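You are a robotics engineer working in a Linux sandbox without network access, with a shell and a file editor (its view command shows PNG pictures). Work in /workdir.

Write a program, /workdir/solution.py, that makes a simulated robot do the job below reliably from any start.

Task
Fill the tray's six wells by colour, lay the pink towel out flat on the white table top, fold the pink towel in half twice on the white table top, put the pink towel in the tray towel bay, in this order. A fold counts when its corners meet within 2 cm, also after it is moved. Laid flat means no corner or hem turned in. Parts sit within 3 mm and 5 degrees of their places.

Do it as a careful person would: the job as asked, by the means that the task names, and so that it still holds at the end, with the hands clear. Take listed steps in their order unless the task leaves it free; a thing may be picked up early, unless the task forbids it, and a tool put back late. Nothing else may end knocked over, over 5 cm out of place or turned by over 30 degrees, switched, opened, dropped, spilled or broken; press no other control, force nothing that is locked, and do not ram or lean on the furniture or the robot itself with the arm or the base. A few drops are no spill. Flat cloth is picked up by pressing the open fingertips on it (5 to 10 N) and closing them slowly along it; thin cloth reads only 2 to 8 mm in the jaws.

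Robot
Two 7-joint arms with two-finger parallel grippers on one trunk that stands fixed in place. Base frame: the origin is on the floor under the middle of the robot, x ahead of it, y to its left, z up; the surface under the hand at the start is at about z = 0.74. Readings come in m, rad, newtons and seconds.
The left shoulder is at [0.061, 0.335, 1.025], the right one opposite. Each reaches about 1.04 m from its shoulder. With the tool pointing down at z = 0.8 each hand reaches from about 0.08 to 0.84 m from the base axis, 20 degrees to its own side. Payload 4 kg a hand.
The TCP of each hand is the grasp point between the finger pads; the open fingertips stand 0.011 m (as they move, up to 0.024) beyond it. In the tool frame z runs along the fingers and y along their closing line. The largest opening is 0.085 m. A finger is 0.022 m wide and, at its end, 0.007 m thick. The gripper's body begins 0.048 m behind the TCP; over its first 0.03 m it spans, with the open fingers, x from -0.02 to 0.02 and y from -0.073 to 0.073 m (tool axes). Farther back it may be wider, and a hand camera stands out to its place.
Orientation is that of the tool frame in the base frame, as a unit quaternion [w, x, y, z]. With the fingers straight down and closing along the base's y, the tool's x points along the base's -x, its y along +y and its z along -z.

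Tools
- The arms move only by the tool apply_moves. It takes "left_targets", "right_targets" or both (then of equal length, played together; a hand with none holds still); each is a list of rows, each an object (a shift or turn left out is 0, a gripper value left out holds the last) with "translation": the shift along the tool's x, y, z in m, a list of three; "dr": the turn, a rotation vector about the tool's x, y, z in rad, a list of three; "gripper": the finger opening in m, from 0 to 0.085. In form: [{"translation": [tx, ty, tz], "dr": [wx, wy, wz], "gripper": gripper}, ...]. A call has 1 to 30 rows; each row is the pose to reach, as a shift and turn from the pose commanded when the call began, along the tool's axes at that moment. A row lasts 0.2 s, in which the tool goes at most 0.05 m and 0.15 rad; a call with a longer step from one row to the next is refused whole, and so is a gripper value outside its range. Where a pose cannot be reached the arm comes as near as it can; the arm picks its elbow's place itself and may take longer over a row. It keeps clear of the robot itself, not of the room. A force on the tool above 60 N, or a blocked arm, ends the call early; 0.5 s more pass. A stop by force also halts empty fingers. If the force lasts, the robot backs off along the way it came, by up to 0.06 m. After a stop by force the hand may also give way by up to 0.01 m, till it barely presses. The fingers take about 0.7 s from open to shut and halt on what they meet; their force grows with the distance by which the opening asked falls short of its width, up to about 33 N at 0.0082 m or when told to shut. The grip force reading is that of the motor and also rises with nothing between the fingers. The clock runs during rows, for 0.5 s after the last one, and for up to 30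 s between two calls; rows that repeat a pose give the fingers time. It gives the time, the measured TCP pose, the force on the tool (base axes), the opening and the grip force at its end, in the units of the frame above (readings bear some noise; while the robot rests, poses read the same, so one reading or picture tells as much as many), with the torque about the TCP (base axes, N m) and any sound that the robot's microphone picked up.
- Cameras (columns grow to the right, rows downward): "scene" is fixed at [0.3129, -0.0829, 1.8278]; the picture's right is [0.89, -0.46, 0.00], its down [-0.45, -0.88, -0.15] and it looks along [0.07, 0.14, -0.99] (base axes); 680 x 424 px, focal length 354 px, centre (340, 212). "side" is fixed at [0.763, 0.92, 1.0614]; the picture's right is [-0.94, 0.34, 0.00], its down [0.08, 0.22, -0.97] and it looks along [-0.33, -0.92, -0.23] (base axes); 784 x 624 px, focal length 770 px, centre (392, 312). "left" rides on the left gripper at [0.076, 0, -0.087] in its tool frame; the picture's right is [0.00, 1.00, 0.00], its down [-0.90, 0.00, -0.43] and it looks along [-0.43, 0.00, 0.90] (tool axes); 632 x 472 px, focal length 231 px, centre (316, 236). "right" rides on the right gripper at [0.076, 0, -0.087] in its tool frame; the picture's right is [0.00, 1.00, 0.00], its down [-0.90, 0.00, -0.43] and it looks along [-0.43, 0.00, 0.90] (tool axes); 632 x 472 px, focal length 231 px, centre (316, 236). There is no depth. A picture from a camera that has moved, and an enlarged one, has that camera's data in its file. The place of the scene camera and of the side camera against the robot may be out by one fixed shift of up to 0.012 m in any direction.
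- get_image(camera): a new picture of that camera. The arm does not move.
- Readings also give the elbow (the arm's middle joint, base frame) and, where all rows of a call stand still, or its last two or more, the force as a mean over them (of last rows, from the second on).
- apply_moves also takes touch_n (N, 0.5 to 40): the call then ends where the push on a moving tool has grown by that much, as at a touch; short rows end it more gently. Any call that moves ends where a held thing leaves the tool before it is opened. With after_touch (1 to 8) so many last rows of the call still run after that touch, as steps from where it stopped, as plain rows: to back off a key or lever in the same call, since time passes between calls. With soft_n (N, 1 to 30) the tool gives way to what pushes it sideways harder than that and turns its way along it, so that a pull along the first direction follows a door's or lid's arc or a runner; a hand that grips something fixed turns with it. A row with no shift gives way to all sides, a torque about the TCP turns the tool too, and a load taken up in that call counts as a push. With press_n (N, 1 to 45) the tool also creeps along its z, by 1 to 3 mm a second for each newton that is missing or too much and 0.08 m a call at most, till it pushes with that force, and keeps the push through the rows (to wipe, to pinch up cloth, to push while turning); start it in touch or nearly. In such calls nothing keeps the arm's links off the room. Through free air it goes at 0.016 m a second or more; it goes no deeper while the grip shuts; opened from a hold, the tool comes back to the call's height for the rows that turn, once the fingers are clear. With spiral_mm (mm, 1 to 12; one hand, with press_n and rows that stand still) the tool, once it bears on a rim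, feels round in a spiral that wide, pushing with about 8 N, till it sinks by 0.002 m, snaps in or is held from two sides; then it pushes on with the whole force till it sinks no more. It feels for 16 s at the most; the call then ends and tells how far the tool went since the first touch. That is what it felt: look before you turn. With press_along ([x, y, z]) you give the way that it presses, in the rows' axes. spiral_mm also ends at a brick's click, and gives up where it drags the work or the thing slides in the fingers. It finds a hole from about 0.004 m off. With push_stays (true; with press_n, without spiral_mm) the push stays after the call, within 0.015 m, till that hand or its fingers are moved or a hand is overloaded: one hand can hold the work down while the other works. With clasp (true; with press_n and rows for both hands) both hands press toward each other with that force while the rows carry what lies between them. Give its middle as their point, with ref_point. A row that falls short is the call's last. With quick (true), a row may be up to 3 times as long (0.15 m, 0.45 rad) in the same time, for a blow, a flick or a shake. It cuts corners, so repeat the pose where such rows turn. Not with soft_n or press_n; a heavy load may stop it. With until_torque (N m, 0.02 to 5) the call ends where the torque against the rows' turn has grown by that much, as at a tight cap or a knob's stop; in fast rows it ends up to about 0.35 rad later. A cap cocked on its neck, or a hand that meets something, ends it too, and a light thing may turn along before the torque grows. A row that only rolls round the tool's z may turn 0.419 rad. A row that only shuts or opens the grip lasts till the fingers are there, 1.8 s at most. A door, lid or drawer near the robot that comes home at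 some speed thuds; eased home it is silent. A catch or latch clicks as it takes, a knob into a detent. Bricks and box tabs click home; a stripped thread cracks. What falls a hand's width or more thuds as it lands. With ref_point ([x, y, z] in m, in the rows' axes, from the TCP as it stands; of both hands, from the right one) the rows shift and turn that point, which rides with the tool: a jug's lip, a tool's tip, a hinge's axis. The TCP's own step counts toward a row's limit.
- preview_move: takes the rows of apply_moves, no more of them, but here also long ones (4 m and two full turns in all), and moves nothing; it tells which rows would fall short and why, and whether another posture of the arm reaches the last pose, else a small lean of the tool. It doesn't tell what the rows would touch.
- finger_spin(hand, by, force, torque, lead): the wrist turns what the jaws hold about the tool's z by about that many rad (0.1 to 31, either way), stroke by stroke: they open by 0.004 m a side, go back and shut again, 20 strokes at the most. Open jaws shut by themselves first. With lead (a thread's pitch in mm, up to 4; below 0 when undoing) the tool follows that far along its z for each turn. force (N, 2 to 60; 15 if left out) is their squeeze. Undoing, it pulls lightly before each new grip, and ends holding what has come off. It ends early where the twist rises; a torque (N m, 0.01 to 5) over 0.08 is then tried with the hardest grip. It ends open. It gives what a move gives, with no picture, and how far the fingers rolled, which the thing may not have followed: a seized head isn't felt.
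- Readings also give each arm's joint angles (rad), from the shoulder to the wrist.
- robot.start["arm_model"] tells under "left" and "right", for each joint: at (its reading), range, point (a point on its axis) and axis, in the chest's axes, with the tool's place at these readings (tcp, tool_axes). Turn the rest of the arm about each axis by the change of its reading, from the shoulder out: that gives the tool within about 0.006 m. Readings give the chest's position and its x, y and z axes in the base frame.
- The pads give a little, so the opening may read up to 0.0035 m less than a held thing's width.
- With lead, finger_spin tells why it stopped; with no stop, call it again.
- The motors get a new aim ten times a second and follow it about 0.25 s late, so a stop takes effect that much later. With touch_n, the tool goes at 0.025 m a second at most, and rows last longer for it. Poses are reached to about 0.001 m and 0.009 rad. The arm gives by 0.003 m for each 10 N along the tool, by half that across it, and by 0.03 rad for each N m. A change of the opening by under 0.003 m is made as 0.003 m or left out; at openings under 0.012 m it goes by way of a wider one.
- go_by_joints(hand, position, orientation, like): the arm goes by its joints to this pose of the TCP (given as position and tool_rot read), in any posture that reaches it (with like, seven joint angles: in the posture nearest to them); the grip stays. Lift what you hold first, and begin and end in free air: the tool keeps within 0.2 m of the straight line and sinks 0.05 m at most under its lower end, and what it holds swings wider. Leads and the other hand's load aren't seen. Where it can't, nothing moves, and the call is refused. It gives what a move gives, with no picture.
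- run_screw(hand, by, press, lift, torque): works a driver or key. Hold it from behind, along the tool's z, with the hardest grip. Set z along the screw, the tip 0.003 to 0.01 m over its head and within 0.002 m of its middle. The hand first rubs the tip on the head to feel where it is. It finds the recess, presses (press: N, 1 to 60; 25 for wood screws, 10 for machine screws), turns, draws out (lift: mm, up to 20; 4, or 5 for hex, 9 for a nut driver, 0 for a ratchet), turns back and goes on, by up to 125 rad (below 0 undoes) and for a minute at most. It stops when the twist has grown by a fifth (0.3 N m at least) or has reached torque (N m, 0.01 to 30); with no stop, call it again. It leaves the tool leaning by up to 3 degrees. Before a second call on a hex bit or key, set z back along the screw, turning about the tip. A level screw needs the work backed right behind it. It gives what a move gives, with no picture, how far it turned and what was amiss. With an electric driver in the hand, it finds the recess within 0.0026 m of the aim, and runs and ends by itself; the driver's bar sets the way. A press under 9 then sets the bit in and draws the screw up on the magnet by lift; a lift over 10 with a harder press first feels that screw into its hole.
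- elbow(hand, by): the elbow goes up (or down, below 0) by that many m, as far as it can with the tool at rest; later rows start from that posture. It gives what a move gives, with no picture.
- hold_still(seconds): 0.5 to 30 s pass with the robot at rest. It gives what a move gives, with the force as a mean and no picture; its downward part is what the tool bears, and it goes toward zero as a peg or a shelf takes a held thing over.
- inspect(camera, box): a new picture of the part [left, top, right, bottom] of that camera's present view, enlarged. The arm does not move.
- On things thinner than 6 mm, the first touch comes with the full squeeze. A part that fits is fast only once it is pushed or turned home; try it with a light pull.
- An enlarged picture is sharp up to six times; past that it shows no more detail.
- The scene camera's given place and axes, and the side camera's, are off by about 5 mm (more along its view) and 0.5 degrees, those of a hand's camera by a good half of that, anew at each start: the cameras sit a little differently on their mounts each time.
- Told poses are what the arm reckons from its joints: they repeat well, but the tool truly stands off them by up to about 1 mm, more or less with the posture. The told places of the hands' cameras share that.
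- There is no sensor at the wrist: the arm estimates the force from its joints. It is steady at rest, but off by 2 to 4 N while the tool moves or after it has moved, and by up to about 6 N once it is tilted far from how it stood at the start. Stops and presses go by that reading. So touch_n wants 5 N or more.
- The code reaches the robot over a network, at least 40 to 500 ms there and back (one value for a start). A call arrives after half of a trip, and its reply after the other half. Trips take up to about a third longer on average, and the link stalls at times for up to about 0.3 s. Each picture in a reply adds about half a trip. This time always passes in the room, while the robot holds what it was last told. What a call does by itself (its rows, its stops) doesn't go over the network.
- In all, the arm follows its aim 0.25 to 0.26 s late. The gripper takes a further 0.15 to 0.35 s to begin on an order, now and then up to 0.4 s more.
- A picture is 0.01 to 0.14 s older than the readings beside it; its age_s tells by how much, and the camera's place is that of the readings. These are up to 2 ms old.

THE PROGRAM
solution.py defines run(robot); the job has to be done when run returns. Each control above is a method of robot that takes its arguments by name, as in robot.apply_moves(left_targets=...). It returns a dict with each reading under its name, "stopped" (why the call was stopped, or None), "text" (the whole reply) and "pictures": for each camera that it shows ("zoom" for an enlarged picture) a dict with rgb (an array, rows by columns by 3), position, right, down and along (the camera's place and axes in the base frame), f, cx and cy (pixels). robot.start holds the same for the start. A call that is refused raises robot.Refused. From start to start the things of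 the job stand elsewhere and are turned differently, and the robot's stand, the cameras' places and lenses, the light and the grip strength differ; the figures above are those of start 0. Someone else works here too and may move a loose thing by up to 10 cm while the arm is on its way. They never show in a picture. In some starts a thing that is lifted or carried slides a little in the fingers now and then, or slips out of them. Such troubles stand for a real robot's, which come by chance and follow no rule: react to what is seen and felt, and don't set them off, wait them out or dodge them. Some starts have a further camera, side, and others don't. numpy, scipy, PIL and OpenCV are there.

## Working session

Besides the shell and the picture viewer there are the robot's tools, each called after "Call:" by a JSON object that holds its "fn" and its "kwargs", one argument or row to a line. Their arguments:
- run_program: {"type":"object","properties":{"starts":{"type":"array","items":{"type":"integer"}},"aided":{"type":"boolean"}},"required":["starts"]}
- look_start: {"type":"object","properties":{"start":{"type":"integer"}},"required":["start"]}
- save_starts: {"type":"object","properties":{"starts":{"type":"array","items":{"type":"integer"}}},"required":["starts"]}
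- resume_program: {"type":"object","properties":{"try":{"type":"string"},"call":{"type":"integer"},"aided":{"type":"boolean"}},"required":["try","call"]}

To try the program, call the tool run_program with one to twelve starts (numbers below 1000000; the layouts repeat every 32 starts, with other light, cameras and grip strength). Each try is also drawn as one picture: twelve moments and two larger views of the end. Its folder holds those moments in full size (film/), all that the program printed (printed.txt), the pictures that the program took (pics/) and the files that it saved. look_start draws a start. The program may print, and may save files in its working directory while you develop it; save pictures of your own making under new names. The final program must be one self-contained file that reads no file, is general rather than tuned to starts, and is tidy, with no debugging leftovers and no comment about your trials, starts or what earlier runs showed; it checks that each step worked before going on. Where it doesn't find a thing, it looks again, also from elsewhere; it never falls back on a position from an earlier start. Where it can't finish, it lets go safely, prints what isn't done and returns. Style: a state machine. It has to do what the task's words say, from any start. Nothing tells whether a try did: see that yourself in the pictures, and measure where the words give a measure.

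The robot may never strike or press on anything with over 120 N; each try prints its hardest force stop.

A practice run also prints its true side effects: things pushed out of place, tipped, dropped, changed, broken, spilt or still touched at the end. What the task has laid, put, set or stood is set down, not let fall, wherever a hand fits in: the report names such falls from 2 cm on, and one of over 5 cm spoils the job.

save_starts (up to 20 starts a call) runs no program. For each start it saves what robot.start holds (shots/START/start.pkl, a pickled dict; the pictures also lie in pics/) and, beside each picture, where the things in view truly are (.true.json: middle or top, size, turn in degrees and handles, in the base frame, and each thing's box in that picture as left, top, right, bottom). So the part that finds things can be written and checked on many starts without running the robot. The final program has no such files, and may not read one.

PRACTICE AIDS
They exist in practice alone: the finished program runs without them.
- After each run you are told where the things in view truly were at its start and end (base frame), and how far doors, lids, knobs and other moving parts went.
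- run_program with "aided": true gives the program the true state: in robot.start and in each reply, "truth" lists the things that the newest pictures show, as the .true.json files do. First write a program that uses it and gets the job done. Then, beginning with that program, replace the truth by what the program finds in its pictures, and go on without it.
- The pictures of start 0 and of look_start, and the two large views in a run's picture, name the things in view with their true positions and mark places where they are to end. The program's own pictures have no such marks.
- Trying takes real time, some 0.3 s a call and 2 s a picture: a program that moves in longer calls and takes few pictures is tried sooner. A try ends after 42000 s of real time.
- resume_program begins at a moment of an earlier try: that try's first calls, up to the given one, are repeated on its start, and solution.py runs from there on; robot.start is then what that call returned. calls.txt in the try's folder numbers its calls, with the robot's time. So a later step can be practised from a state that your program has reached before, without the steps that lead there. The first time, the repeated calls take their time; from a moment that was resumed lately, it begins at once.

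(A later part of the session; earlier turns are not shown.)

```bash
cd /workdir/dev; cp -r src src_ctx12; cat src/00_head.py src/10_motion.py src/90_job.py
```

```text
"""Fill the tray's wells by colour, lay the towel flat, fold it twice and put it in the bay.

The job is a state machine (see Job). Every place that a hand goes to is
measured in pictures of the present start; only the shapes and colours of the
things and the robot's own build are known beforehand. Units: m, rad, N, s.
"""
import contextlib
import copy
import functools
import itertools
import math
from dataclasses import dataclass

import cv2
import numpy as np
from scipy.optimize import least_squares
from scipy.spatial.transform import Rotation

HANDS = ("left", "right")
SIDES = {"left": 1, "right": -1}
UP = np.array([0.0, 0.0, 1.0])
TABLE_Z = 0.74


class Setback(Exception):
    """A step did not work; the state machine decides how to go on."""


def unit(v):
    v = np.asarray(v, float)
    return v / np.maximum(np.linalg.norm(v, axis=-1, keepdims=True), 1e-12)


def norm(v):
    return np.linalg.norm(v, axis=-1)


def at_height(xy, z):
    xy = np.asarray(xy, float)[..., :2]
    return np.concatenate([xy, np.broadcast_to(z, xy.shape[:-1])[..., None]], -1)


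def heading(angle):
    return np.stack([np.cos(angle), np.sin(angle)], -1)


def angle_of(v):
    return math.atan2(v[1], v[0])


def left_of(v):
    """The level vector a quarter turn anticlockwise from v."""
    return np.stack([-v[..., 1], v[..., 0]], -1)


def nearest_turn(angle, to, period=2 * math.pi):
    """The angle, changed by whole periods to lie nearest to another."""
    return to + (angle - to + period / 2) % period - period / 2


def turn_about(rotvec):
    return Rotation.from_rotvec(rotvec).as_matrix()


def raising(direction):
    """The least turn that makes a direction point up."""
    return turn_about(unit(np.cross(direction, UP)) * math.acos(np.clip(direction[2], -1, 1)))


# ------------------------------------------------------------------ the arms

TOOL_DOWN = np.diag([-1.0, 1.0, -1.0])
FULL_OPEN = 0.085
ROW_TIME = 0.2
MAX_ROWS = 30
WRIST_TO_TCP = 0.309
WRIST_RANGE = (0.262, 0.718)      # distance of the wrist from the shoulder
YAW_RANGE = math.radians(135)     # to either side of the last joint's middle
REST_AT = {"left": (0.45, 0.35), "right": (0.42, -0.48)}
OUT_OF_REACH = "out of reach"


def tip_length(opening):
    """How far the fingertips stand beyond the TCP; they swing on links."""
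    return math.sqrt(0.057 ** 2 - (opening / 2 - 0.006) ** 2) - 0.0327


def hand_boxes(opening):
    """The hand as boxes in the tool frame: an array of (low corner, high corner)."""
    gap, tip = opening / 2, tip_length(opening)
    finger = [((-0.011, gap, tip - 0.010), (0.011, gap + 0.008, tip)),
              ((-0.011, gap, tip - 0.036), (0.011, gap + 0.015, tip - 0.010)),
              ((-0.020, gap, -0.05), (0.020, min(gap + 0.042, 0.074), tip - 0.036))]
    mirrored = [((a[0], -b[1], a[2]), (b[0], -a[1], b[2])) for a, b in finger]
    rest = [((-0.022, -0.074, -0.085), (0.022, 0.074, -0.048)),
            ((-0.047, -0.047, -0.300), (0.047, 0.047, -0.075)),
            ((-0.072, -0.018, -0.115), (-0.030, 0.018, -0.072)),
            ((0.040, -0.020, -0.125), (0.105, 0.020, -0.072))]
    return np.array(finger + mirrored + rest)


class Pose:
    """A place of the TCP. The tool points down, turned by yaw about the vertical
    (not wrapped), then leant so that the fingers point along the level vector lean."""

    def __init__(self, xyz, yaw, lean=(0.0, 0.0), grip=None):
        self.xyz = np.array(xyz, float)
        self.yaw = float(yaw)
        self.lean = np.array(lean, float)
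        self.grip = grip

    @classmethod
    def of(cls, xyz, rot, near_yaw):
        z = rot[:, 2]
        lean = unit(z[:2]) * math.atan2(norm(z[:2]), -z[2])
        level = turn_about([lean[1], -lean[0], 0.0]).T @ rot @ TOOL_DOWN
        return cls(xyz, nearest_turn(angle_of(level[:, 0]), near_yaw), lean)

    def rot(self):
        return turn_about([self.lean[1], -self.lean[0], 0.0]) @ turn_about(UP * self.yaw) @ TOOL_DOWN

    def but(self, xyz=None, z=None, by=0.0, yaw=None, lean=None, grip=None):
        xyz = self.xyz if xyz is None else xyz
        return Pose((xyz if z is None else at_height(xyz, z)) + np.asarray(by),
                    self.yaw if yaw is None else yaw, self.lean if lean is None else lean, grip)

    def towards(self, other, share):
        return Pose(self.xyz + share * (other.xyz - self.xyz), self.yaw + share * (other.yaw - self.yaw),
                    self.lean + share * (other.lean - self.lean), other.grip)

    def turn_to(self, other):
        """A bound on the angle through which the tool turns on its way to another pose."""
        leaning, most = norm(other.lean - self.lean), max(norm(self.lean), norm(other.lean))
        return math.hypot(abs(other.yaw - self.yaw) + leaning * most / 2, leaning)

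    def clearance(self, opening, points):
        """The distance of each point from the hand."""
        local = ((points - self.xyz) @ self.rot)[:, None]
        boxes = hand_boxes(opening)
        return norm(np.maximum(np.maximum(boxes[:, 0] - local, local - boxes[:, 1]), 0)).min(1)


class Arms:
    """Moves the hands along paths of poses and keeps their latest readings."""

    def __init__(self, robot):
        self.robot = robot
        self.reading = robot.start
        chest = np.array(robot.start["chest position"])
        self.shoulder = {h: chest + robot.start["arm_model"][h]["point"][1] for h in HANDS}
        self.opening = {h: FULL_OPEN for h in HANDS}
        self.aim = {}
        for h in HANDS:
            self.forget_aim(h)

    def pose(self, hand):
        """The measured pose."""
        w, x, y, z = self.reading[hand + "_tool_rot"]
        near = self.aim[hand].yaw if hand in self.aim else self.yaw_by_joints(hand)
        return Pose.of(self.reading[hand + "_position"], Rotation.from_quat([x, y, z, w]).as_matrix(), near)

    def yaw_by_joints(self, hand):
        roll = self.reading[hand + "_joint angles"][6] * -SIDES[hand]
        return self.middle_yaw(hand, self.reading[hand + "_position"]) + roll

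    def forget_aim(self, hand):
        self.aim.pop(hand, None)
        self.aim[hand] = self.pose(hand)

    def width(self, hand):
        return self.reading[hand + "_grip_width"]

    def middle_yaw(self, hand, xy):
        """The yaw at which the last joint is in the middle of its range."""
        return angle_of(np.asarray(xy)[:2] - self.shoulder[hand][:2]) - math.pi

    def reaches(self, hand, pose):
        wrist = pose.xyz - WRIST_TO_TCP * pose.rot[:, 2]
        return (WRIST_RANGE[0] <= norm(wrist - self.shoulder[hand]) <= WRIST_RANGE[1]
                and abs(pose.yaw - self.middle_yaw(hand, wrist)) <= YAW_RANGE)

    def leant_into_reach(self, hand, pose):
        """The pose, leant as little as it takes for the arm to get there."""
        outward = unit((pose.xyz - self.shoulder[hand])[:2])
        for lean in sorted(np.arange(-0.5, 1.1, 0.04), key=abs):
            leant = pose.but(lean=pose.lean + lean * outward, grip=pose.grip)
            if self.reaches(hand, leant):
                return leant
        return pose

    def move(self, paths, speed=0.24, rest=0, **options):
        """Goes through the poses given for each hand, all hands in step. Returns why
        it was stopped, or None; a pose that is not reached counts as a stop."""
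        tracks = self._tracks({h: p if isinstance(p, list) else [p] for h, p in paths.items()}, speed, rest)
        count = len(next(iter(tracks.values())))
        start = 0
        while start < count:
            end = start + 1
            while end < min(count, start + MAX_ROWS) and all(
                    self.aim[h].turn_to(t[end]) < 2.9 for h, t in tracks.items()):
                end += 1
            stopped = self._play({h: t[start:end] for h, t in tracks.items()}, options)
            if stopped:
                return stopped
            start = end
        return None

    def _tracks(self, paths, speed, rest):
        tracks = {h: [] for h in paths}
        last = {h: self.aim[h] for h in paths}
        for goals in zip(*paths.values()):
            goals = dict(zip(paths, goals))
            rows = max(max(norm(g.xyz - last[h].xyz) / (speed * ROW_TIME), last[h].turn_to(g) / 0.14)
                       for h, g in goals.items())
            rows = max(1, math.ceil(rows))
            for h, goal in goals.items():
                tracks[h] += [last[h].towards(goal, (i + 1) / rows) for i in range(rows)]
            last = goals
        return {h: t + t[-1:] * rest for h, t in tracks.items()}

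    def _play(self, tracks, options):
        targets = {}
        for h, track in tracks.items():
            aim = self.aim[h]
            rows = targets[h + "_targets"] = []
            for pose in track:
                rows.append({"translation": (aim.rot.T @ (pose.xyz - aim.xyz)).tolist(),
                             "dr": Rotation.from_matrix(aim.rot.T @ pose.rot).as_rotvec().tolist()})
                if pose.grip is not None:
                    rows[-1]["gripper"] = self.opening[h] = float(np.clip(pose.grip, 0, FULL_OPEN))
        try:
            self.reading = self.robot.apply_moves(**targets, **options)
        except self.robot.Refused as refusal:
            raise Setback(f"a move was refused: {refusal}") from None
        stopped = self.reading["stopped"]
        if not stopped and OUT_OF_REACH in self.reading["text"]:
            stopped = OUT_OF_REACH
        for h, track in tracks.items():
            measured = self.pose(h) if stopped else Pose.of(self.pose(h).xyz, self.pose(h).rot, track[-1].yaw)
            settled = not stopped and not options and norm(measured.xyz - track[-1].xyz) < 0.002
            self.aim[h] = track[-1].towards(measured, 0.3 if settled else 1.0)
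        return stopped

    def go(self, paths, **options):
        """A move that has to get to its end."""
        stopped = self.move(paths, **options)
        if stopped:
            raise Setback("a move was stopped: " + stopped)

    def grip(self, hand, opening):
        return self.move({hand: self.aim[hand].but(grip=opening)})

    def easy_joints(self, hand, pose):
        """Roughly the joint angles that reach a pose with the elbow up."""
        middle = self.middle_yaw(hand, pose.xyz)
        return [-SIDES[hand] * (middle + math.pi), 0.5, 0.0, 1.5, 0.0, 1.1, -SIDES[hand] * (pose.yaw - middle)]

    def wound_up(self, hand):
        """Whether the shoulder has drifted far from its easy posture."""
        joints = self.reading[hand + "_joint angles"]
        return abs(joints[0] - self.easy_joints(hand, self.aim[hand])[0]) > 1.3 or joints[1] < -0.1

    def unwind(self, hand):
        """Goes up, then through free air by the joints, and ends high over the table in the easy posture."""
        note('unwind', hand, self.reading[hand + '_joint angles'])
        if self.aim[hand].xyz[2] < TABLE_Z + 0.22:
            self.move({hand: self.leant_into_reach(hand, self.aim[hand].but(z=TABLE_Z + 0.28))})
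        pose = Pose(at_height(REST_AT[hand], TABLE_Z + 0.30), self.middle_yaw(hand, REST_AT[hand]))
        x, y, z, w = Rotation.from_matrix(pose.rot).as_quat().tolist()
        try:
            self.reading = self.robot.go_by_joints(hand=hand, position=pose.xyz.tolist(),
                                                   orientation=[w, x, y, z], like=self.easy_joints(hand, pose))
        except self.robot.Refused as refusal:
            raise Setback(f"the {hand} arm finds no way: {refusal}") from None
        self.forget_aim(hand)

    def cross(self, hands, paths):
        """Moves through free air along the paths that a function lays from where the hands are. An
        arm that has wound itself up, or that falls short, is brought into its easy posture first."""
        for last_try in (False, True):
            for hand in hands:
                if last_try or self.wound_up(hand):
                    self.unwind(hand)
            stopped = self.move(paths())
            if not stopped:
                return
            if last_try or stopped != OUT_OF_REACH:
                raise Setback("a move was stopped: " + stopped)



# ------------------------------------------------------------------ the state machine

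STEPS = ("filling the wells", "laying the towel flat", "folding the towel", "putting the towel in the bay")
PATIENCE = 10           # setbacks in a row in one state
TIME_LIMIT = 7500.0


class Job:
    def __init__(self, robot):
        self.arms = Arms(robot)
        self.eyes = Eyes(robot, self.arms)
        self.wells = wells = WellFiller(self.arms, self.eyes)
        self.rescuer = rescuer = Rescuer(wells)
        self.cloth = ClothHands(self.arms, self.eyes)
        self.spreader = spreader = Spreader(self.cloth, wells)
        self.folder = folder = Folder(self.cloth, wells)
        # Each state: the step that it serves, what it does, and the state that follows a setback.
        # What it does returns the next state.
        self.states = {
            "prepare": (0, self.prepare, "prepare"),
            "locate tray": (0, wells.locate_tray, "locate tray"),
            "survey": (0, wells.survey, "survey"),
            "choose": (0, wells.choose, "search"),
            "approach": (0, wells.approach, "search"),
            "grasp": (0, wells.grasp, "set down"),
            "carry": (0, wells.carry, "set down"),
            "insert": (0, wells.insert, "set down"),
            "release": (0, wells.release, "search"),
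            "check wells": (0, wells.check, "search"),
            "search": (0, rescuer.search, "search"),
            "pick up": (0, rescuer.pick_up, "set down"),
            "set down": (0, rescuer.set_down, "set down"),
            "find room": (1, spreader.find_room, "find room"),
            "look at towel": (1, spreader.look, "look at towel"),
            "spread by one": (1, spreader.by_one, "put down"),
            "spread by two": (1, spreader.by_two, "put down"),
            "take out": (1, spreader.take_out, "put down"),
            "put down": (1, spreader.put_down, "look at towel"),
            "set cameras": (2, folder.set_cameras, "look at towel"),
            "first fold": (2, folder.first_fold, "put down"),
            "check first fold": (2, folder.check_first, "look at towel"),
            "compare corners": (2, folder.compare_corners, "look at towel"),
            "match corners": (2, folder.match_corners, "put down"),
            "second fold": (2, folder.second_fold, "put down"),
            "stroke": (2, folder.stroke, "check second fold"),
            "check second fold": (2, folder.check_second, "look at towel"),
            "stow": (3, folder.stow, "put down"),
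            "check bay": (3, folder.check_bay, "find room"),
            "check all": (3, self.check_all, "search"),
        }

    def prepare(self):
        """Brings both arms into their easy posture, the right one out of the way."""
        for hand in HANDS[::-1]:
            self.arms.unwind(hand)
        return "locate tray"

    def check_all(self):
        """Sees that the parts are still in their wells."""
        self.cloth.fly({"right": self.cloth.aside("right")})
        self.wells.check()
        return "done"

    def withdraw(self):
        """Sets down whatever is still held, and takes the hands out of the way."""
        for action in (self.rescuer.set_down if self.wells.held else self.spreader.put_down,
                       lambda: self.cloth.fly({"right": self.cloth.aside("right")}),
                       lambda: self.cloth.fly({"left": self.cloth.aside("left")})):
            with contextlib.suppress(Setback):
                action()

    def run(self, state="prepare"):
        setbacks = dict.fromkeys(self.states, 0)
        while state != "done":
            step, action, after_setback = self.states[state]
            if setbacks[state] >= PATIENCE or self.arms.reading["time"] > TIME_LIMIT:
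                print("Not done:", ", ".join(STEPS[step:]))
                break
            note('==', state, self.wells.target)
            try:
                following = action()
                setbacks[state] = 0
            except Setback as setback:
                print(f"{state}: {setback}")
                setbacks[state] += 1
                following = after_setback
            state = following
        self.withdraw()


def run(robot):
    Job(robot).run()
```

```bash
cd /workdir/dev; cat src/70_fold.py
```

```text
# ------------------------------------------------------------------ folding and stowing the towel

CREASE_X = 0.45         # where the first fold's crease is set down
# In the second fold the inner layer goes round a smaller bend than the outer one and ends up
# further out. The first fold is laid askew, so that each end of the towel takes half of that.
FAN = 0.017
SKEW = 0.0085
PAIR_LIMIT = 0.0145     # for the two corners of an end, as they will lie after the second fold
CORNER_LIMITS = (0.017, 0.018, 0.019)       # for any two corners of the first packet, the second, and later ones
LAYINGS = 6             # of the upper layer, in one first fold

TOP_INSET, TOP_SIDE_INSET = 0.004, 0.016                            # the pinch on the upper layer
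PEEL = ((0.10, 0.115), (0.15, 0.12), (0.18, 0.10))
LAY = ((0.15, 0.122), (0.11, 0.118), (0.075, 0.098), (0.047, 0.064), (0.031, 0.024))
END_INSET, END_OPENING, END_LANDING = 0.039, 0.046, 0.066           # the pinch on two layers
STACK_INSET, STACK_OPENING, STACK_FORCE = 0.055, 0.072, 14.0        # the pinch on four layers
END_FORCE = 7.5
STROKE = ((0.13, 0.10), (0.13, 0.034), (0.10, 0.028), (0.053, 0.027), (0.028, 0.030), (0.012, 0.09))
STROKE_LANES = ((0.038, 0.11), (0.13, 0.075, 0.02))
STOW = ((0.086, -0.040, 0.192, 0.0), (0.086, -0.040, 0.13, 0.0), (0.066, -0.026, 0.096, -0.15), (0.032, -0.005, 0.068, -0.3),
        (0.016, 0.006, 0.050, -0.3), (0.023, 0.003, 0.030, -0.3), (0.032, 0.0, 0.018, 0.0))
STOW_DRAW = 0.040
STOW_AIM = np.array([-0.004, BAY_SHIFT + 0.018])
SIDE_INSET = 0.050
END_APEX = (0.100, 0.098)                                           # along the strip and above the table
ONE_LAYER, TWO_LAYERS, FOUR_LAYERS = 0.0049, 0.0075, 0.0140         # bounds of the jaws' readings


def arc(start, end, apex, shares):
    """Places on half an ellipse from one place up and over to another."""
    shares = np.asarray(shares)[:, None]
    return start + (end - start) * (1 - np.cos(shares * math.pi)) / 2 + UP * apex * np.sin(shares * math.pi)


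class Folder:
    """The states that fold the towel and put it in the bay. The first fold makes a strip that
    runs along to_left and is open towards to_far."""

    def __init__(self, cloth, wells):
        self.cloth, self.arms, self.eyes, self.wells = cloth, cloth.arms, cloth.eyes, wells
        self.table_z = cloth.table_z
        self.to_left = self.to_far = None
        self.under = self.over = None   # the corners of the strip's layers, by side
        self.inset = None               # of the pinch on the upper layer, by side
        self.layings = self.end_pinches = self.packets = 0
        self.strokes = []
        self.stack = None               # the packet's corners: the lower two, the top one, and others that show

    def take_bearings(self, corners):
        self.to_left = unit(corners[1] - corners[0] + corners[2] - corners[3])
        self.to_far = -left_of(self.to_left)

    def set_cameras(self):
        """Both cameras look at a corner of the flat towel from the same place; the right one is set to agree."""
        cloth, seen = self.cloth, {}
        corners = cloth.latest.oblong()[0]
        self.take_bearings(corners)
        ident(corners)
        for other, hand in (HANDS[::-1], HANDS):
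            cloth.fly({other: cloth.aside(other)})
            cloth.fly({hand: self.at_corner("left", corners[1], 0.045, 0.082, hand=hand).but(grip=PINCH_OPENING)})
            seen[hand] = self.corners_near("left", corners[1], 1, hand=hand)
        if all(len(found) == 1 for found in seen.values()) and norm(seen["right"][0] - seen["left"][0]) < 0.01:
            note('right camera', (seen["right"][0] - seen["left"][0]) * 1000)
            self.eyes.mount["right"][:3] -= at_height(seen["right"][0] - seen["left"][0], 0.0) @ self.eyes.whole["right"].told_axes
        cloth.fly({"right": cloth.aside("right")})
        return "first fold"

    def first_fold(self):
        """Both hands lift the towel by its middle line and draw it down onto the table, crease first."""
        cloth, arms, place = self.cloth, self.arms, self.cloth.place
        corners = cloth.latest.oblong()[0]
        spots = {"left": corners[1:3].mean(0) - 0.04 * self.to_left, "right": corners[::3].mean(0) + 0.04 * self.to_left}
        yaws = {h: nearest_turn(closing_yaw(self.to_far), arms.middle_yaw(h, spots[h]), math.pi) for h in HANDS}
        cloth.pinch({h: arms.leant_into_reach(h, tips_at(spots[h], self.table_z + LAYER, yaws[h], opening=PINCH_OPENING))
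                     for h in HANDS})
        half = norm(spots["left"] - spots["right"]) / 2

        def over(back, up, lean=0.5):
            return {h: tips_at((CREASE_X + back, place[1] + side * half), self.table_z + up,
                               yaws[h] - angle_of(self.to_far), lean * FORWARD) for h, side in SIDES.items()}
        lift = [{h: tips_at(spots[h], self.table_z + up, yaws[h]) for h in HANDS} for up in (0.10, 0.18)]
        arms.go(cloth.within_reach(together([*lift, *turning(lift[-1], over(0.17, 0.18), 4)])), rest=4)
        cloth.check_hold(HANDS)
        arms.go(cloth.within_reach(together(
            [over(*at) for at in ((0.16, 0.14), (0.09, 0.10), (0.06, 0.085), (0.02, 0.05), (0.0, 0.028))])), speed=0.12)
        arms.go({h: arms.aim[h].but(grip=0.026, by=UP * 0.004) for h in HANDS})
        arms.go(cloth.within_reach(together([self.withdrawn(HANDS, 0.03), over(-0.03, 0.14, 0.3)])))
        cloth.towel_at = np.array([CREASE_X + 0.07, place[1]])
        return "check first fold"

    def withdrawn(self, hands, distance):
        return {h: self.arms.aim[h].but(by=-distance * self.arms.aim[h].rot[:, 2]) for h in hands}

    def check_first(self):
        """Sees that the towel is a strip."""
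        cloth = self.cloth
        relief = cloth.relief()
        corners, bulge, dent = relief.oblong()
        sides = norm(np.roll(corners, -1, 0) - corners)
        note('strip?', sides * 1000, bulge * 1000, dent * 1000, [relief.share_above(k * LAYER) for k in (1.5, 3, 4, 5)])
        if np.abs(sides - TOWEL_SIDE / np.array([1, 2, 1, 2])).max() > 0.04 or max(bulge, dent) > 0.025:
            raise Setback("the first fold has gone wrong")
        self.take_bearings(corners)
        self.under, self.over = None, {"left": corners[1], "right": corners[0]}
        self.inset = dict.fromkeys(HANDS, TOP_INSET)
        self.layings = self.end_pinches = 0
        return "compare corners"

    def outward(self, end):
        """The ways that the two hems face at the open corner of an end."""
        return np.array([SIDES[end] * self.to_left, self.to_far])

    def at_corner(self, end, corner, inset, up, opening=0.005, hand=None, side_inset=TOP_SIDE_INSET):
        """The pose with the fingertips inside an open corner and the camera outside it."""
        hand, outward = hand or end, self.outward(end)
        yaw = nearest_turn(angle_of(-outward[0]), self.arms.middle_yaw(hand, corner))
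        return self.arms.leant_into_reach(hand, tips_at(
            corner - [side_inset, inset] @ outward, self.table_z + up, yaw, opening=opening))

    def watching(self, end, corner):
        return self.at_corner(end, corner, 0.045, 0.082)

    def corners_near(self, end, guess, layers, reach=0.03, hand=None):
        """The corners that show near a place, that of the uppermost layer first. A lone one must not be tucked in."""
        hand, z = hand or end, self.table_z + layers * LAYER
        view = self.eyes.close_up(self.eyes.look(hand), hand, at_height(guess + np.outer([-reach - 0.02, reach], [1, 1]), z))
        found = layer_corners(view, guess, self.outward(end), z, reach)
        found = [xy for xy in found if layers > 1 or is_square(view, xy, self.outward(end), z)]
        found = hook(end, view, guess, self.outward(end), layers, reach, found)
        return found

    def top_corner(self, end, guess, hand=None):
        """The corner of the strip's upper layer. One that is known to be the lower layer's is the last choice."""
        found = self.corners_near(end, guess, 2, hand=hand)
        if not found:
            raise Setback("a corner of the towel is not where it should be")
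        return min(found, key=lambda xy: self.under is not None and norm(xy - self.under[end]) < 0.004)

    def pair_offsets(self):
        """From the lower layer's corner to the upper one's at each end, as they will lie after the second fold."""
        left, right = (self.outward(h) @ (self.over[h] - self.under[h]) for h in HANDS)
        return left + [FAN, 0.0], right

    def mark_top_hem(self, right, left, layers):
        """Tells the spreader by which hem, from a corner to the left, it can undo the folds."""
        inset = [CORNER_INSET, HEM_INSET]
        self.cloth.top_hem = (Spot(right - inset @ self.outward("right"), -self.to_far, True, layers * LAYER),
                              Spot(left - inset @ self.outward("left"), -self.to_far, layers == 2, layers * LAYER))

    def compare_corners(self):
        self.cloth.fly({h: self.watching(h, self.over[h]).but(grip=PINCH_OPENING) for h in HANDS})
        self.over = {h: self.top_corner(h, self.over[h]) for h in HANDS}
        if self.under:
            note('pairs', np.array(self.pair_offsets()) * 1000)
            if norm(self.pair_offsets()).max() < PAIR_LIMIT and norm(self.over["left"] - self.under["left"]) < CORNER_LIMITS[0]:
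                return "second fold"
        if self.layings >= LAYINGS:
            self.mark_top_hem(self.over["right"], self.over["left"], 2)
            raise Setback("the first fold's corners do not meet")
        return "match corners"

    def match_corners(self):
        """Both hands lift the upper layer's corners, see the lower ones, and lay them on these."""
        cloth, arms = self.cloth, self.arms
        self.layings += 1
        self.under = None
        cloth.nip({h: self.at_corner(h, self.over[h], self.inset[h], 2 * LAYER, PINCH_OPENING) for h in HANDS})
        tell('pinched1')
        amiss = {h: (arms.width(h) < EMPTY_JAWS) - (arms.width(h) > ONE_LAYER) for h in HANDS}
        if any(amiss.values()):
            self.inset = {h: self.inset[h] + 0.004 * amiss[h] for h in HANDS}
            cloth.let_go(HANDS, 0.05)
            return "compare corners"
        low, half_way = ({h: self.at_corner(h, self.over[h], self.inset[h] + 0.005, up) for h in HANDS} for up in (0.018, 0.04))
        arms.go({h: [half_way[h], self.watching(h, self.over[h])] for h in HANDS}, speed=0.15, rest=1)
        cloth.check_hold(HANDS)
        bared = {h: self.corners_near(h, self.over[h] + 0.005 * self.to_far, 1) for h in HANDS}
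        if not all(bared.values()):     # a hand has lifted both layers
            self.inset = {h: self.inset[h] - 0.004 * (not bared[h]) for h in HANDS}
            arms.go(together([half_way, low]), speed=0.1)
            cloth.let_go(HANDS, 0.05)
            return "compare corners"
        under = {h: bared[h][0] for h in HANDS}
        span = norm(self.over["left"] - self.over["right"])
        self.to_left = unit(under["left"] - under["right"])
        self.to_far = -left_of(self.to_left)
        middle = (under["left"] + under["right"]) / 2 - SKEW * self.to_left
        along = unit(TOWEL_SIDE * self.to_left + 2 * SKEW * self.to_far)
        goals = {h: middle + side * span / 2 * along for h, side in SIDES.items()}
        arms.go({h: [self.at_corner(h, goals[h], *at) for at in PEEL] for h in HANDS}, speed=0.15)
        arms.go({h: [self.at_corner(h, goals[h], *at) for at in LAY] for h in HANDS}, speed=0.1)
        cloth.check_hold(HANDS)
        note('laying', goals)
        tell('held1')
        arms.go({h: arms.aim[h].but(grip=0.05) for h in HANDS})
        arms.go(cloth.within_reach(together([self.withdrawn(HANDS, 0.05)])))
        self.under, self.over = under, goals
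        return "compare corners"

    def along_strip(self, xyz, lean=0.0):
        """The pose of the right hand with its fingertips at a place and its jaws closing along the strip."""
        yaw = nearest_turn(closing_yaw(self.to_left), self.arms.middle_yaw("right", self.over["left"]), math.pi)
        return self.arms.leant_into_reach("right", tips_at(xyz, xyz[2], yaw, lean * self.to_left))

    def second_fold(self):
        """The right hand turns the left end over onto the right end."""
        cloth, arms, tips = self.cloth, self.arms, self.along_strip
        left, right = ((self.under[h] + self.over[h]) / 2 for h in HANDS)
        to_left = self.to_left = unit(left - right)
        to_far = self.to_far = -left_of(to_left)
        low = at_height(left - END_INSET * to_left - SIDE_INSET * to_far, self.table_z + 2 * LAYER)
        top = at_height(low[:2] - END_APEX[0] * to_left, self.table_z + END_APEX[1])
        cloth.fly({"left": cloth.aside("left"), "right": tips(top).but(grip=END_OPENING)})
        patch = cloth.cover_round("right", right, PATCH)[0]
        cloth.nip({"right": arms.leant_into_reach("right", tips_at(low, low[2], tips(low).yaw, opening=END_OPENING))},
                  END_OPENING, END_FORCE)
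        tell('pinched2')
        self.end_pinches += 1
        if arms.width("right") < TWO_LAYERS - 0.001 * (self.end_pinches > 1):
            cloth.let_go(["right"], END_OPENING)
            self.under, self.over = None, {h: xy + 0.01 * to_left for h, xy in self.over.items()}
            return "compare corners"
        rise = arc(low, at_height(2 * top - low, low[2]), top[2] - low[2], np.arange(1, 7) / 12)
        arms.go({"right": [tips(xyz) for xyz in rise]}, speed=0.2, rest=1)
        cloth.check_hold(["right"])
        moved = 0.02 * to_left + cloth.displacement("right", patch, right + 0.02 * to_left, 0.03)
        self.stack = np.array([self.under["right"], self.over["right"]]) + moved
        tell('top2')
        end = at_height(right + moved - SIDE_INSET * to_far + END_LANDING * to_left, self.table_z + 0.035)
        fall = arc(at_height(2 * top - end, end[2]), end, top[2] - end[2], np.arange(7, 13) / 12)
        arms.go({"right": [tips(xyz, 0.96 * min(1.0, k / 5)) for k, xyz in enumerate(fall, 1)]}, speed=0.2)
        cloth.check_hold(["right"])
        tell('held2')
        arms.go({"right": arms.aim["right"].but(by=UP * 0.004, grip=0.030)})
        arms.go({"right": [self.withdrawn(["right"], 0.05)["right"], tips(at_height(end[:2] - 0.05 * to_left, self.table_z + 0.12))]})
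        tell('open2')
        cloth.towel_at = right + moved + 0.075 * (to_left - to_far)
        self.strokes = list(STROKE_LANES)
        self.packets += 1
        return "stroke"

    def stroke(self):
        """The closed fingertips push the end, which the pinch has left turned back, over into its place."""
        self.cloth.fly({"left": self.cloth.aside("left")})
        for lane in self.strokes.pop(0):
            path = [self.along_strip(at_height(self.stack.mean(0) + along * self.to_left - lane * self.to_far, self.table_z + up))
                    for along, up in STROKE]
            self.cloth.fly({"right": path[0].but(grip=0.0)}, height=0.12)
            self.arms.go({"right": path[1:]}, speed=0.09)
            tell('end2')
        return "check second fold"

    @staticmethod
    def is_packet(relief, height, slack=0.0):
        """Whether the towel is a square of half its side, with nothing turned back on top of it above a height."""
        outline, bulge, dent = relief.oblong()
        sides = norm(np.roll(outline, -1, 0) - outline)
        note('packet?', sides * 1000, bulge * 1000, dent * 1000, np.array([relief.share_above(height + k * LAYER) for k in (-2, -1, 0)]))
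        return np.abs(sides - 0.161).max() < 0.02 + slack and max(bulge, dent) < 0.018 and relief.share_above(height) < 0.025

    def packet_corners(self, hand, guess, floor=0.0):
        """The corners that show at the packet's open end: the top layer's, and those that stand out under it."""
        other = HANDS[hand == "left"]
        self.cloth.fly({other: self.cloth.aside(other)})
        pose = self.at_corner("right", guess, 0.0, 0.082 + floor, hand=hand, side_inset=0.070)
        self.cloth.fly({hand: pose.but(grip=PINCH_OPENING)})
        return np.array(self.corners_near("right", guess, 3 + floor / LAYER, 0.035, hand))

    def corners_meet(self, slack=0.0):
        gap = norm(self.stack[:, None] - self.stack).max()
        note('packet corners', ((self.stack - self.stack[:2].mean(0)) @ self.outward("right").T * 1000).round().tolist(), 'EST', gap * 1000)
        return hook2(gap) < min(CORNER_LIMITS[:self.packets][-1] + slack, CORNER_LIMITS[-1])

    def check_second(self):
        """Sees that the towel is a square packet and that its four corners meet. The lower two are known
        from before they were covered; the third stands out under the top one, unless that is turned back."""
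        neat = self.is_packet(self.cloth.relief(), 7 * LAYER)
        seen = self.packet_corners("right", self.stack[:2].mean(0)) if neat else []
        if len(seen) < 2:
            if self.strokes:
                return "stroke"
            raise Setback("the second fold has gone wrong")
        self.stack = np.vstack([self.stack[:2], seen])
        if not self.corners_meet():
            self.mark_top_hem(self.stack[2], self.stack[2] + 0.14 * self.to_left, 4)
            raise Setback("the second fold's corners do not meet")
        return "stow"

    def sight_tray(self):
        self.cloth.fly({"right": self.cloth.aside("right")})
        self.wells.sight_tray()
        return self.wells.tray

    def stow(self):
        """One hand takes all four layers next to the corners and draws the packet down into the bay."""
        cloth, arms, tray = self.cloth, self.arms, self.sight_tray()
        corner = self.stack[[0, 1, 2, -1]].mean(0)
        start = corner + STACK_INSET * self.to_left - SIDE_INSET * self.to_far
        body = corner + TOWEL_SIDE / 4 * (self.to_left - self.to_far) - start
        turn = nearest_turn(angle_of(tray.rot[:2, 1]) - angle_of(self.to_left), 0)
        rot = turn_about(UP * turn)[:2, :2]
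        along, across = rot @ self.to_left, rot @ self.to_far
        end = tray.place(STOW_AIM)[:2] - rot @ body
        hand = min(HANDS, key=lambda h: max(norm(xy - arms.shoulder[h][:2]) for xy in (start, end + 0.05 * along)))
        other = HANDS[hand == "left"]
        yaw = nearest_turn(closing_yaw(self.to_left), arms.middle_yaw(hand, (start + end) / 2), math.pi)
        cloth.fly({other: cloth.aside(other)})
        cloth.nip({hand: arms.leant_into_reach(hand, tips_at(start, self.table_z + 4 * LAYER, yaw, opening=STACK_OPENING))},
                  STACK_OPENING, STACK_FORCE)
        tell('pinched3')
        if arms.width(hand) < FOUR_LAYERS:
            cloth.unpinch(hand, STACK_OPENING, -self.to_left * (STACK_OPENING - arms.width(hand)) / 2, 7.0)
            return "check second fold"
        lift = [tips_at(start + d * unit(body), self.table_z + z, yaw) for d, z in ((0.03, 0.083), (0.073, 0.198))]
        lay = [tips_at(end + a * along + b * across, self.table_z + TRAY_FLOOR + z, yaw + turn, lean * along) for a, b, z, lean in STOW]
        arms.go(cloth.within_reach({hand: lift + [lift[-1].towards(lay[0], k / 4) for k in range(1, 5)]}), speed=0.18, rest=2)
        cloth.check_hold([hand])
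        tell('carried')
        arms.go(cloth.within_reach({hand: lay[1:]}), speed=0.1)
        tell('held3')
        cloth.unpinch(hand, STACK_OPENING, -STOW_DRAW * along, 8.0)
        tell('stowed')
        self.stack = end + (self.stack - start) @ rot.T
        self.to_left, self.to_far = along, across
        cloth.towel_at = end + rot @ body
        return "check bay"

    def check_bay(self):
        """Sees that the packet lies inside the bay, and that its corners still meet."""
        tray = self.sight_tray()
        relief = self.cloth.relief()
        note('in bay', (np.abs(tray.local(relief.outline) - [0.0, BAY_SHIFT]).max(0)) * 1000, (tray.local(relief.middle) - [0.0, BAY_SHIFT]) * 1000)
        if not self.is_packet(relief, TRAY_FLOOR + 7.5 * LAYER, 0.005) or not tray.in_bay(relief.outline, 0.006).all():
            raise Setback("the towel does not lie neatly in the bay")
        seen = self.packet_corners("left", relief.oblong()[0][0] - 0.005 * (self.to_far - self.to_left), TRAY_FLOOR)
        if len(seen) < 2:
            raise Setback("a corner of the towel is turned back")
        moved = seen[[0, -1]].mean(0) - self.stack[[2, -1]].mean(0)
        self.stack = np.vstack([self.stack[:2] + moved, seen])
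        if not self.corners_meet(slack=0.001):
            raise Setback("the towel's corners no longer meet")
        return "check all"
```

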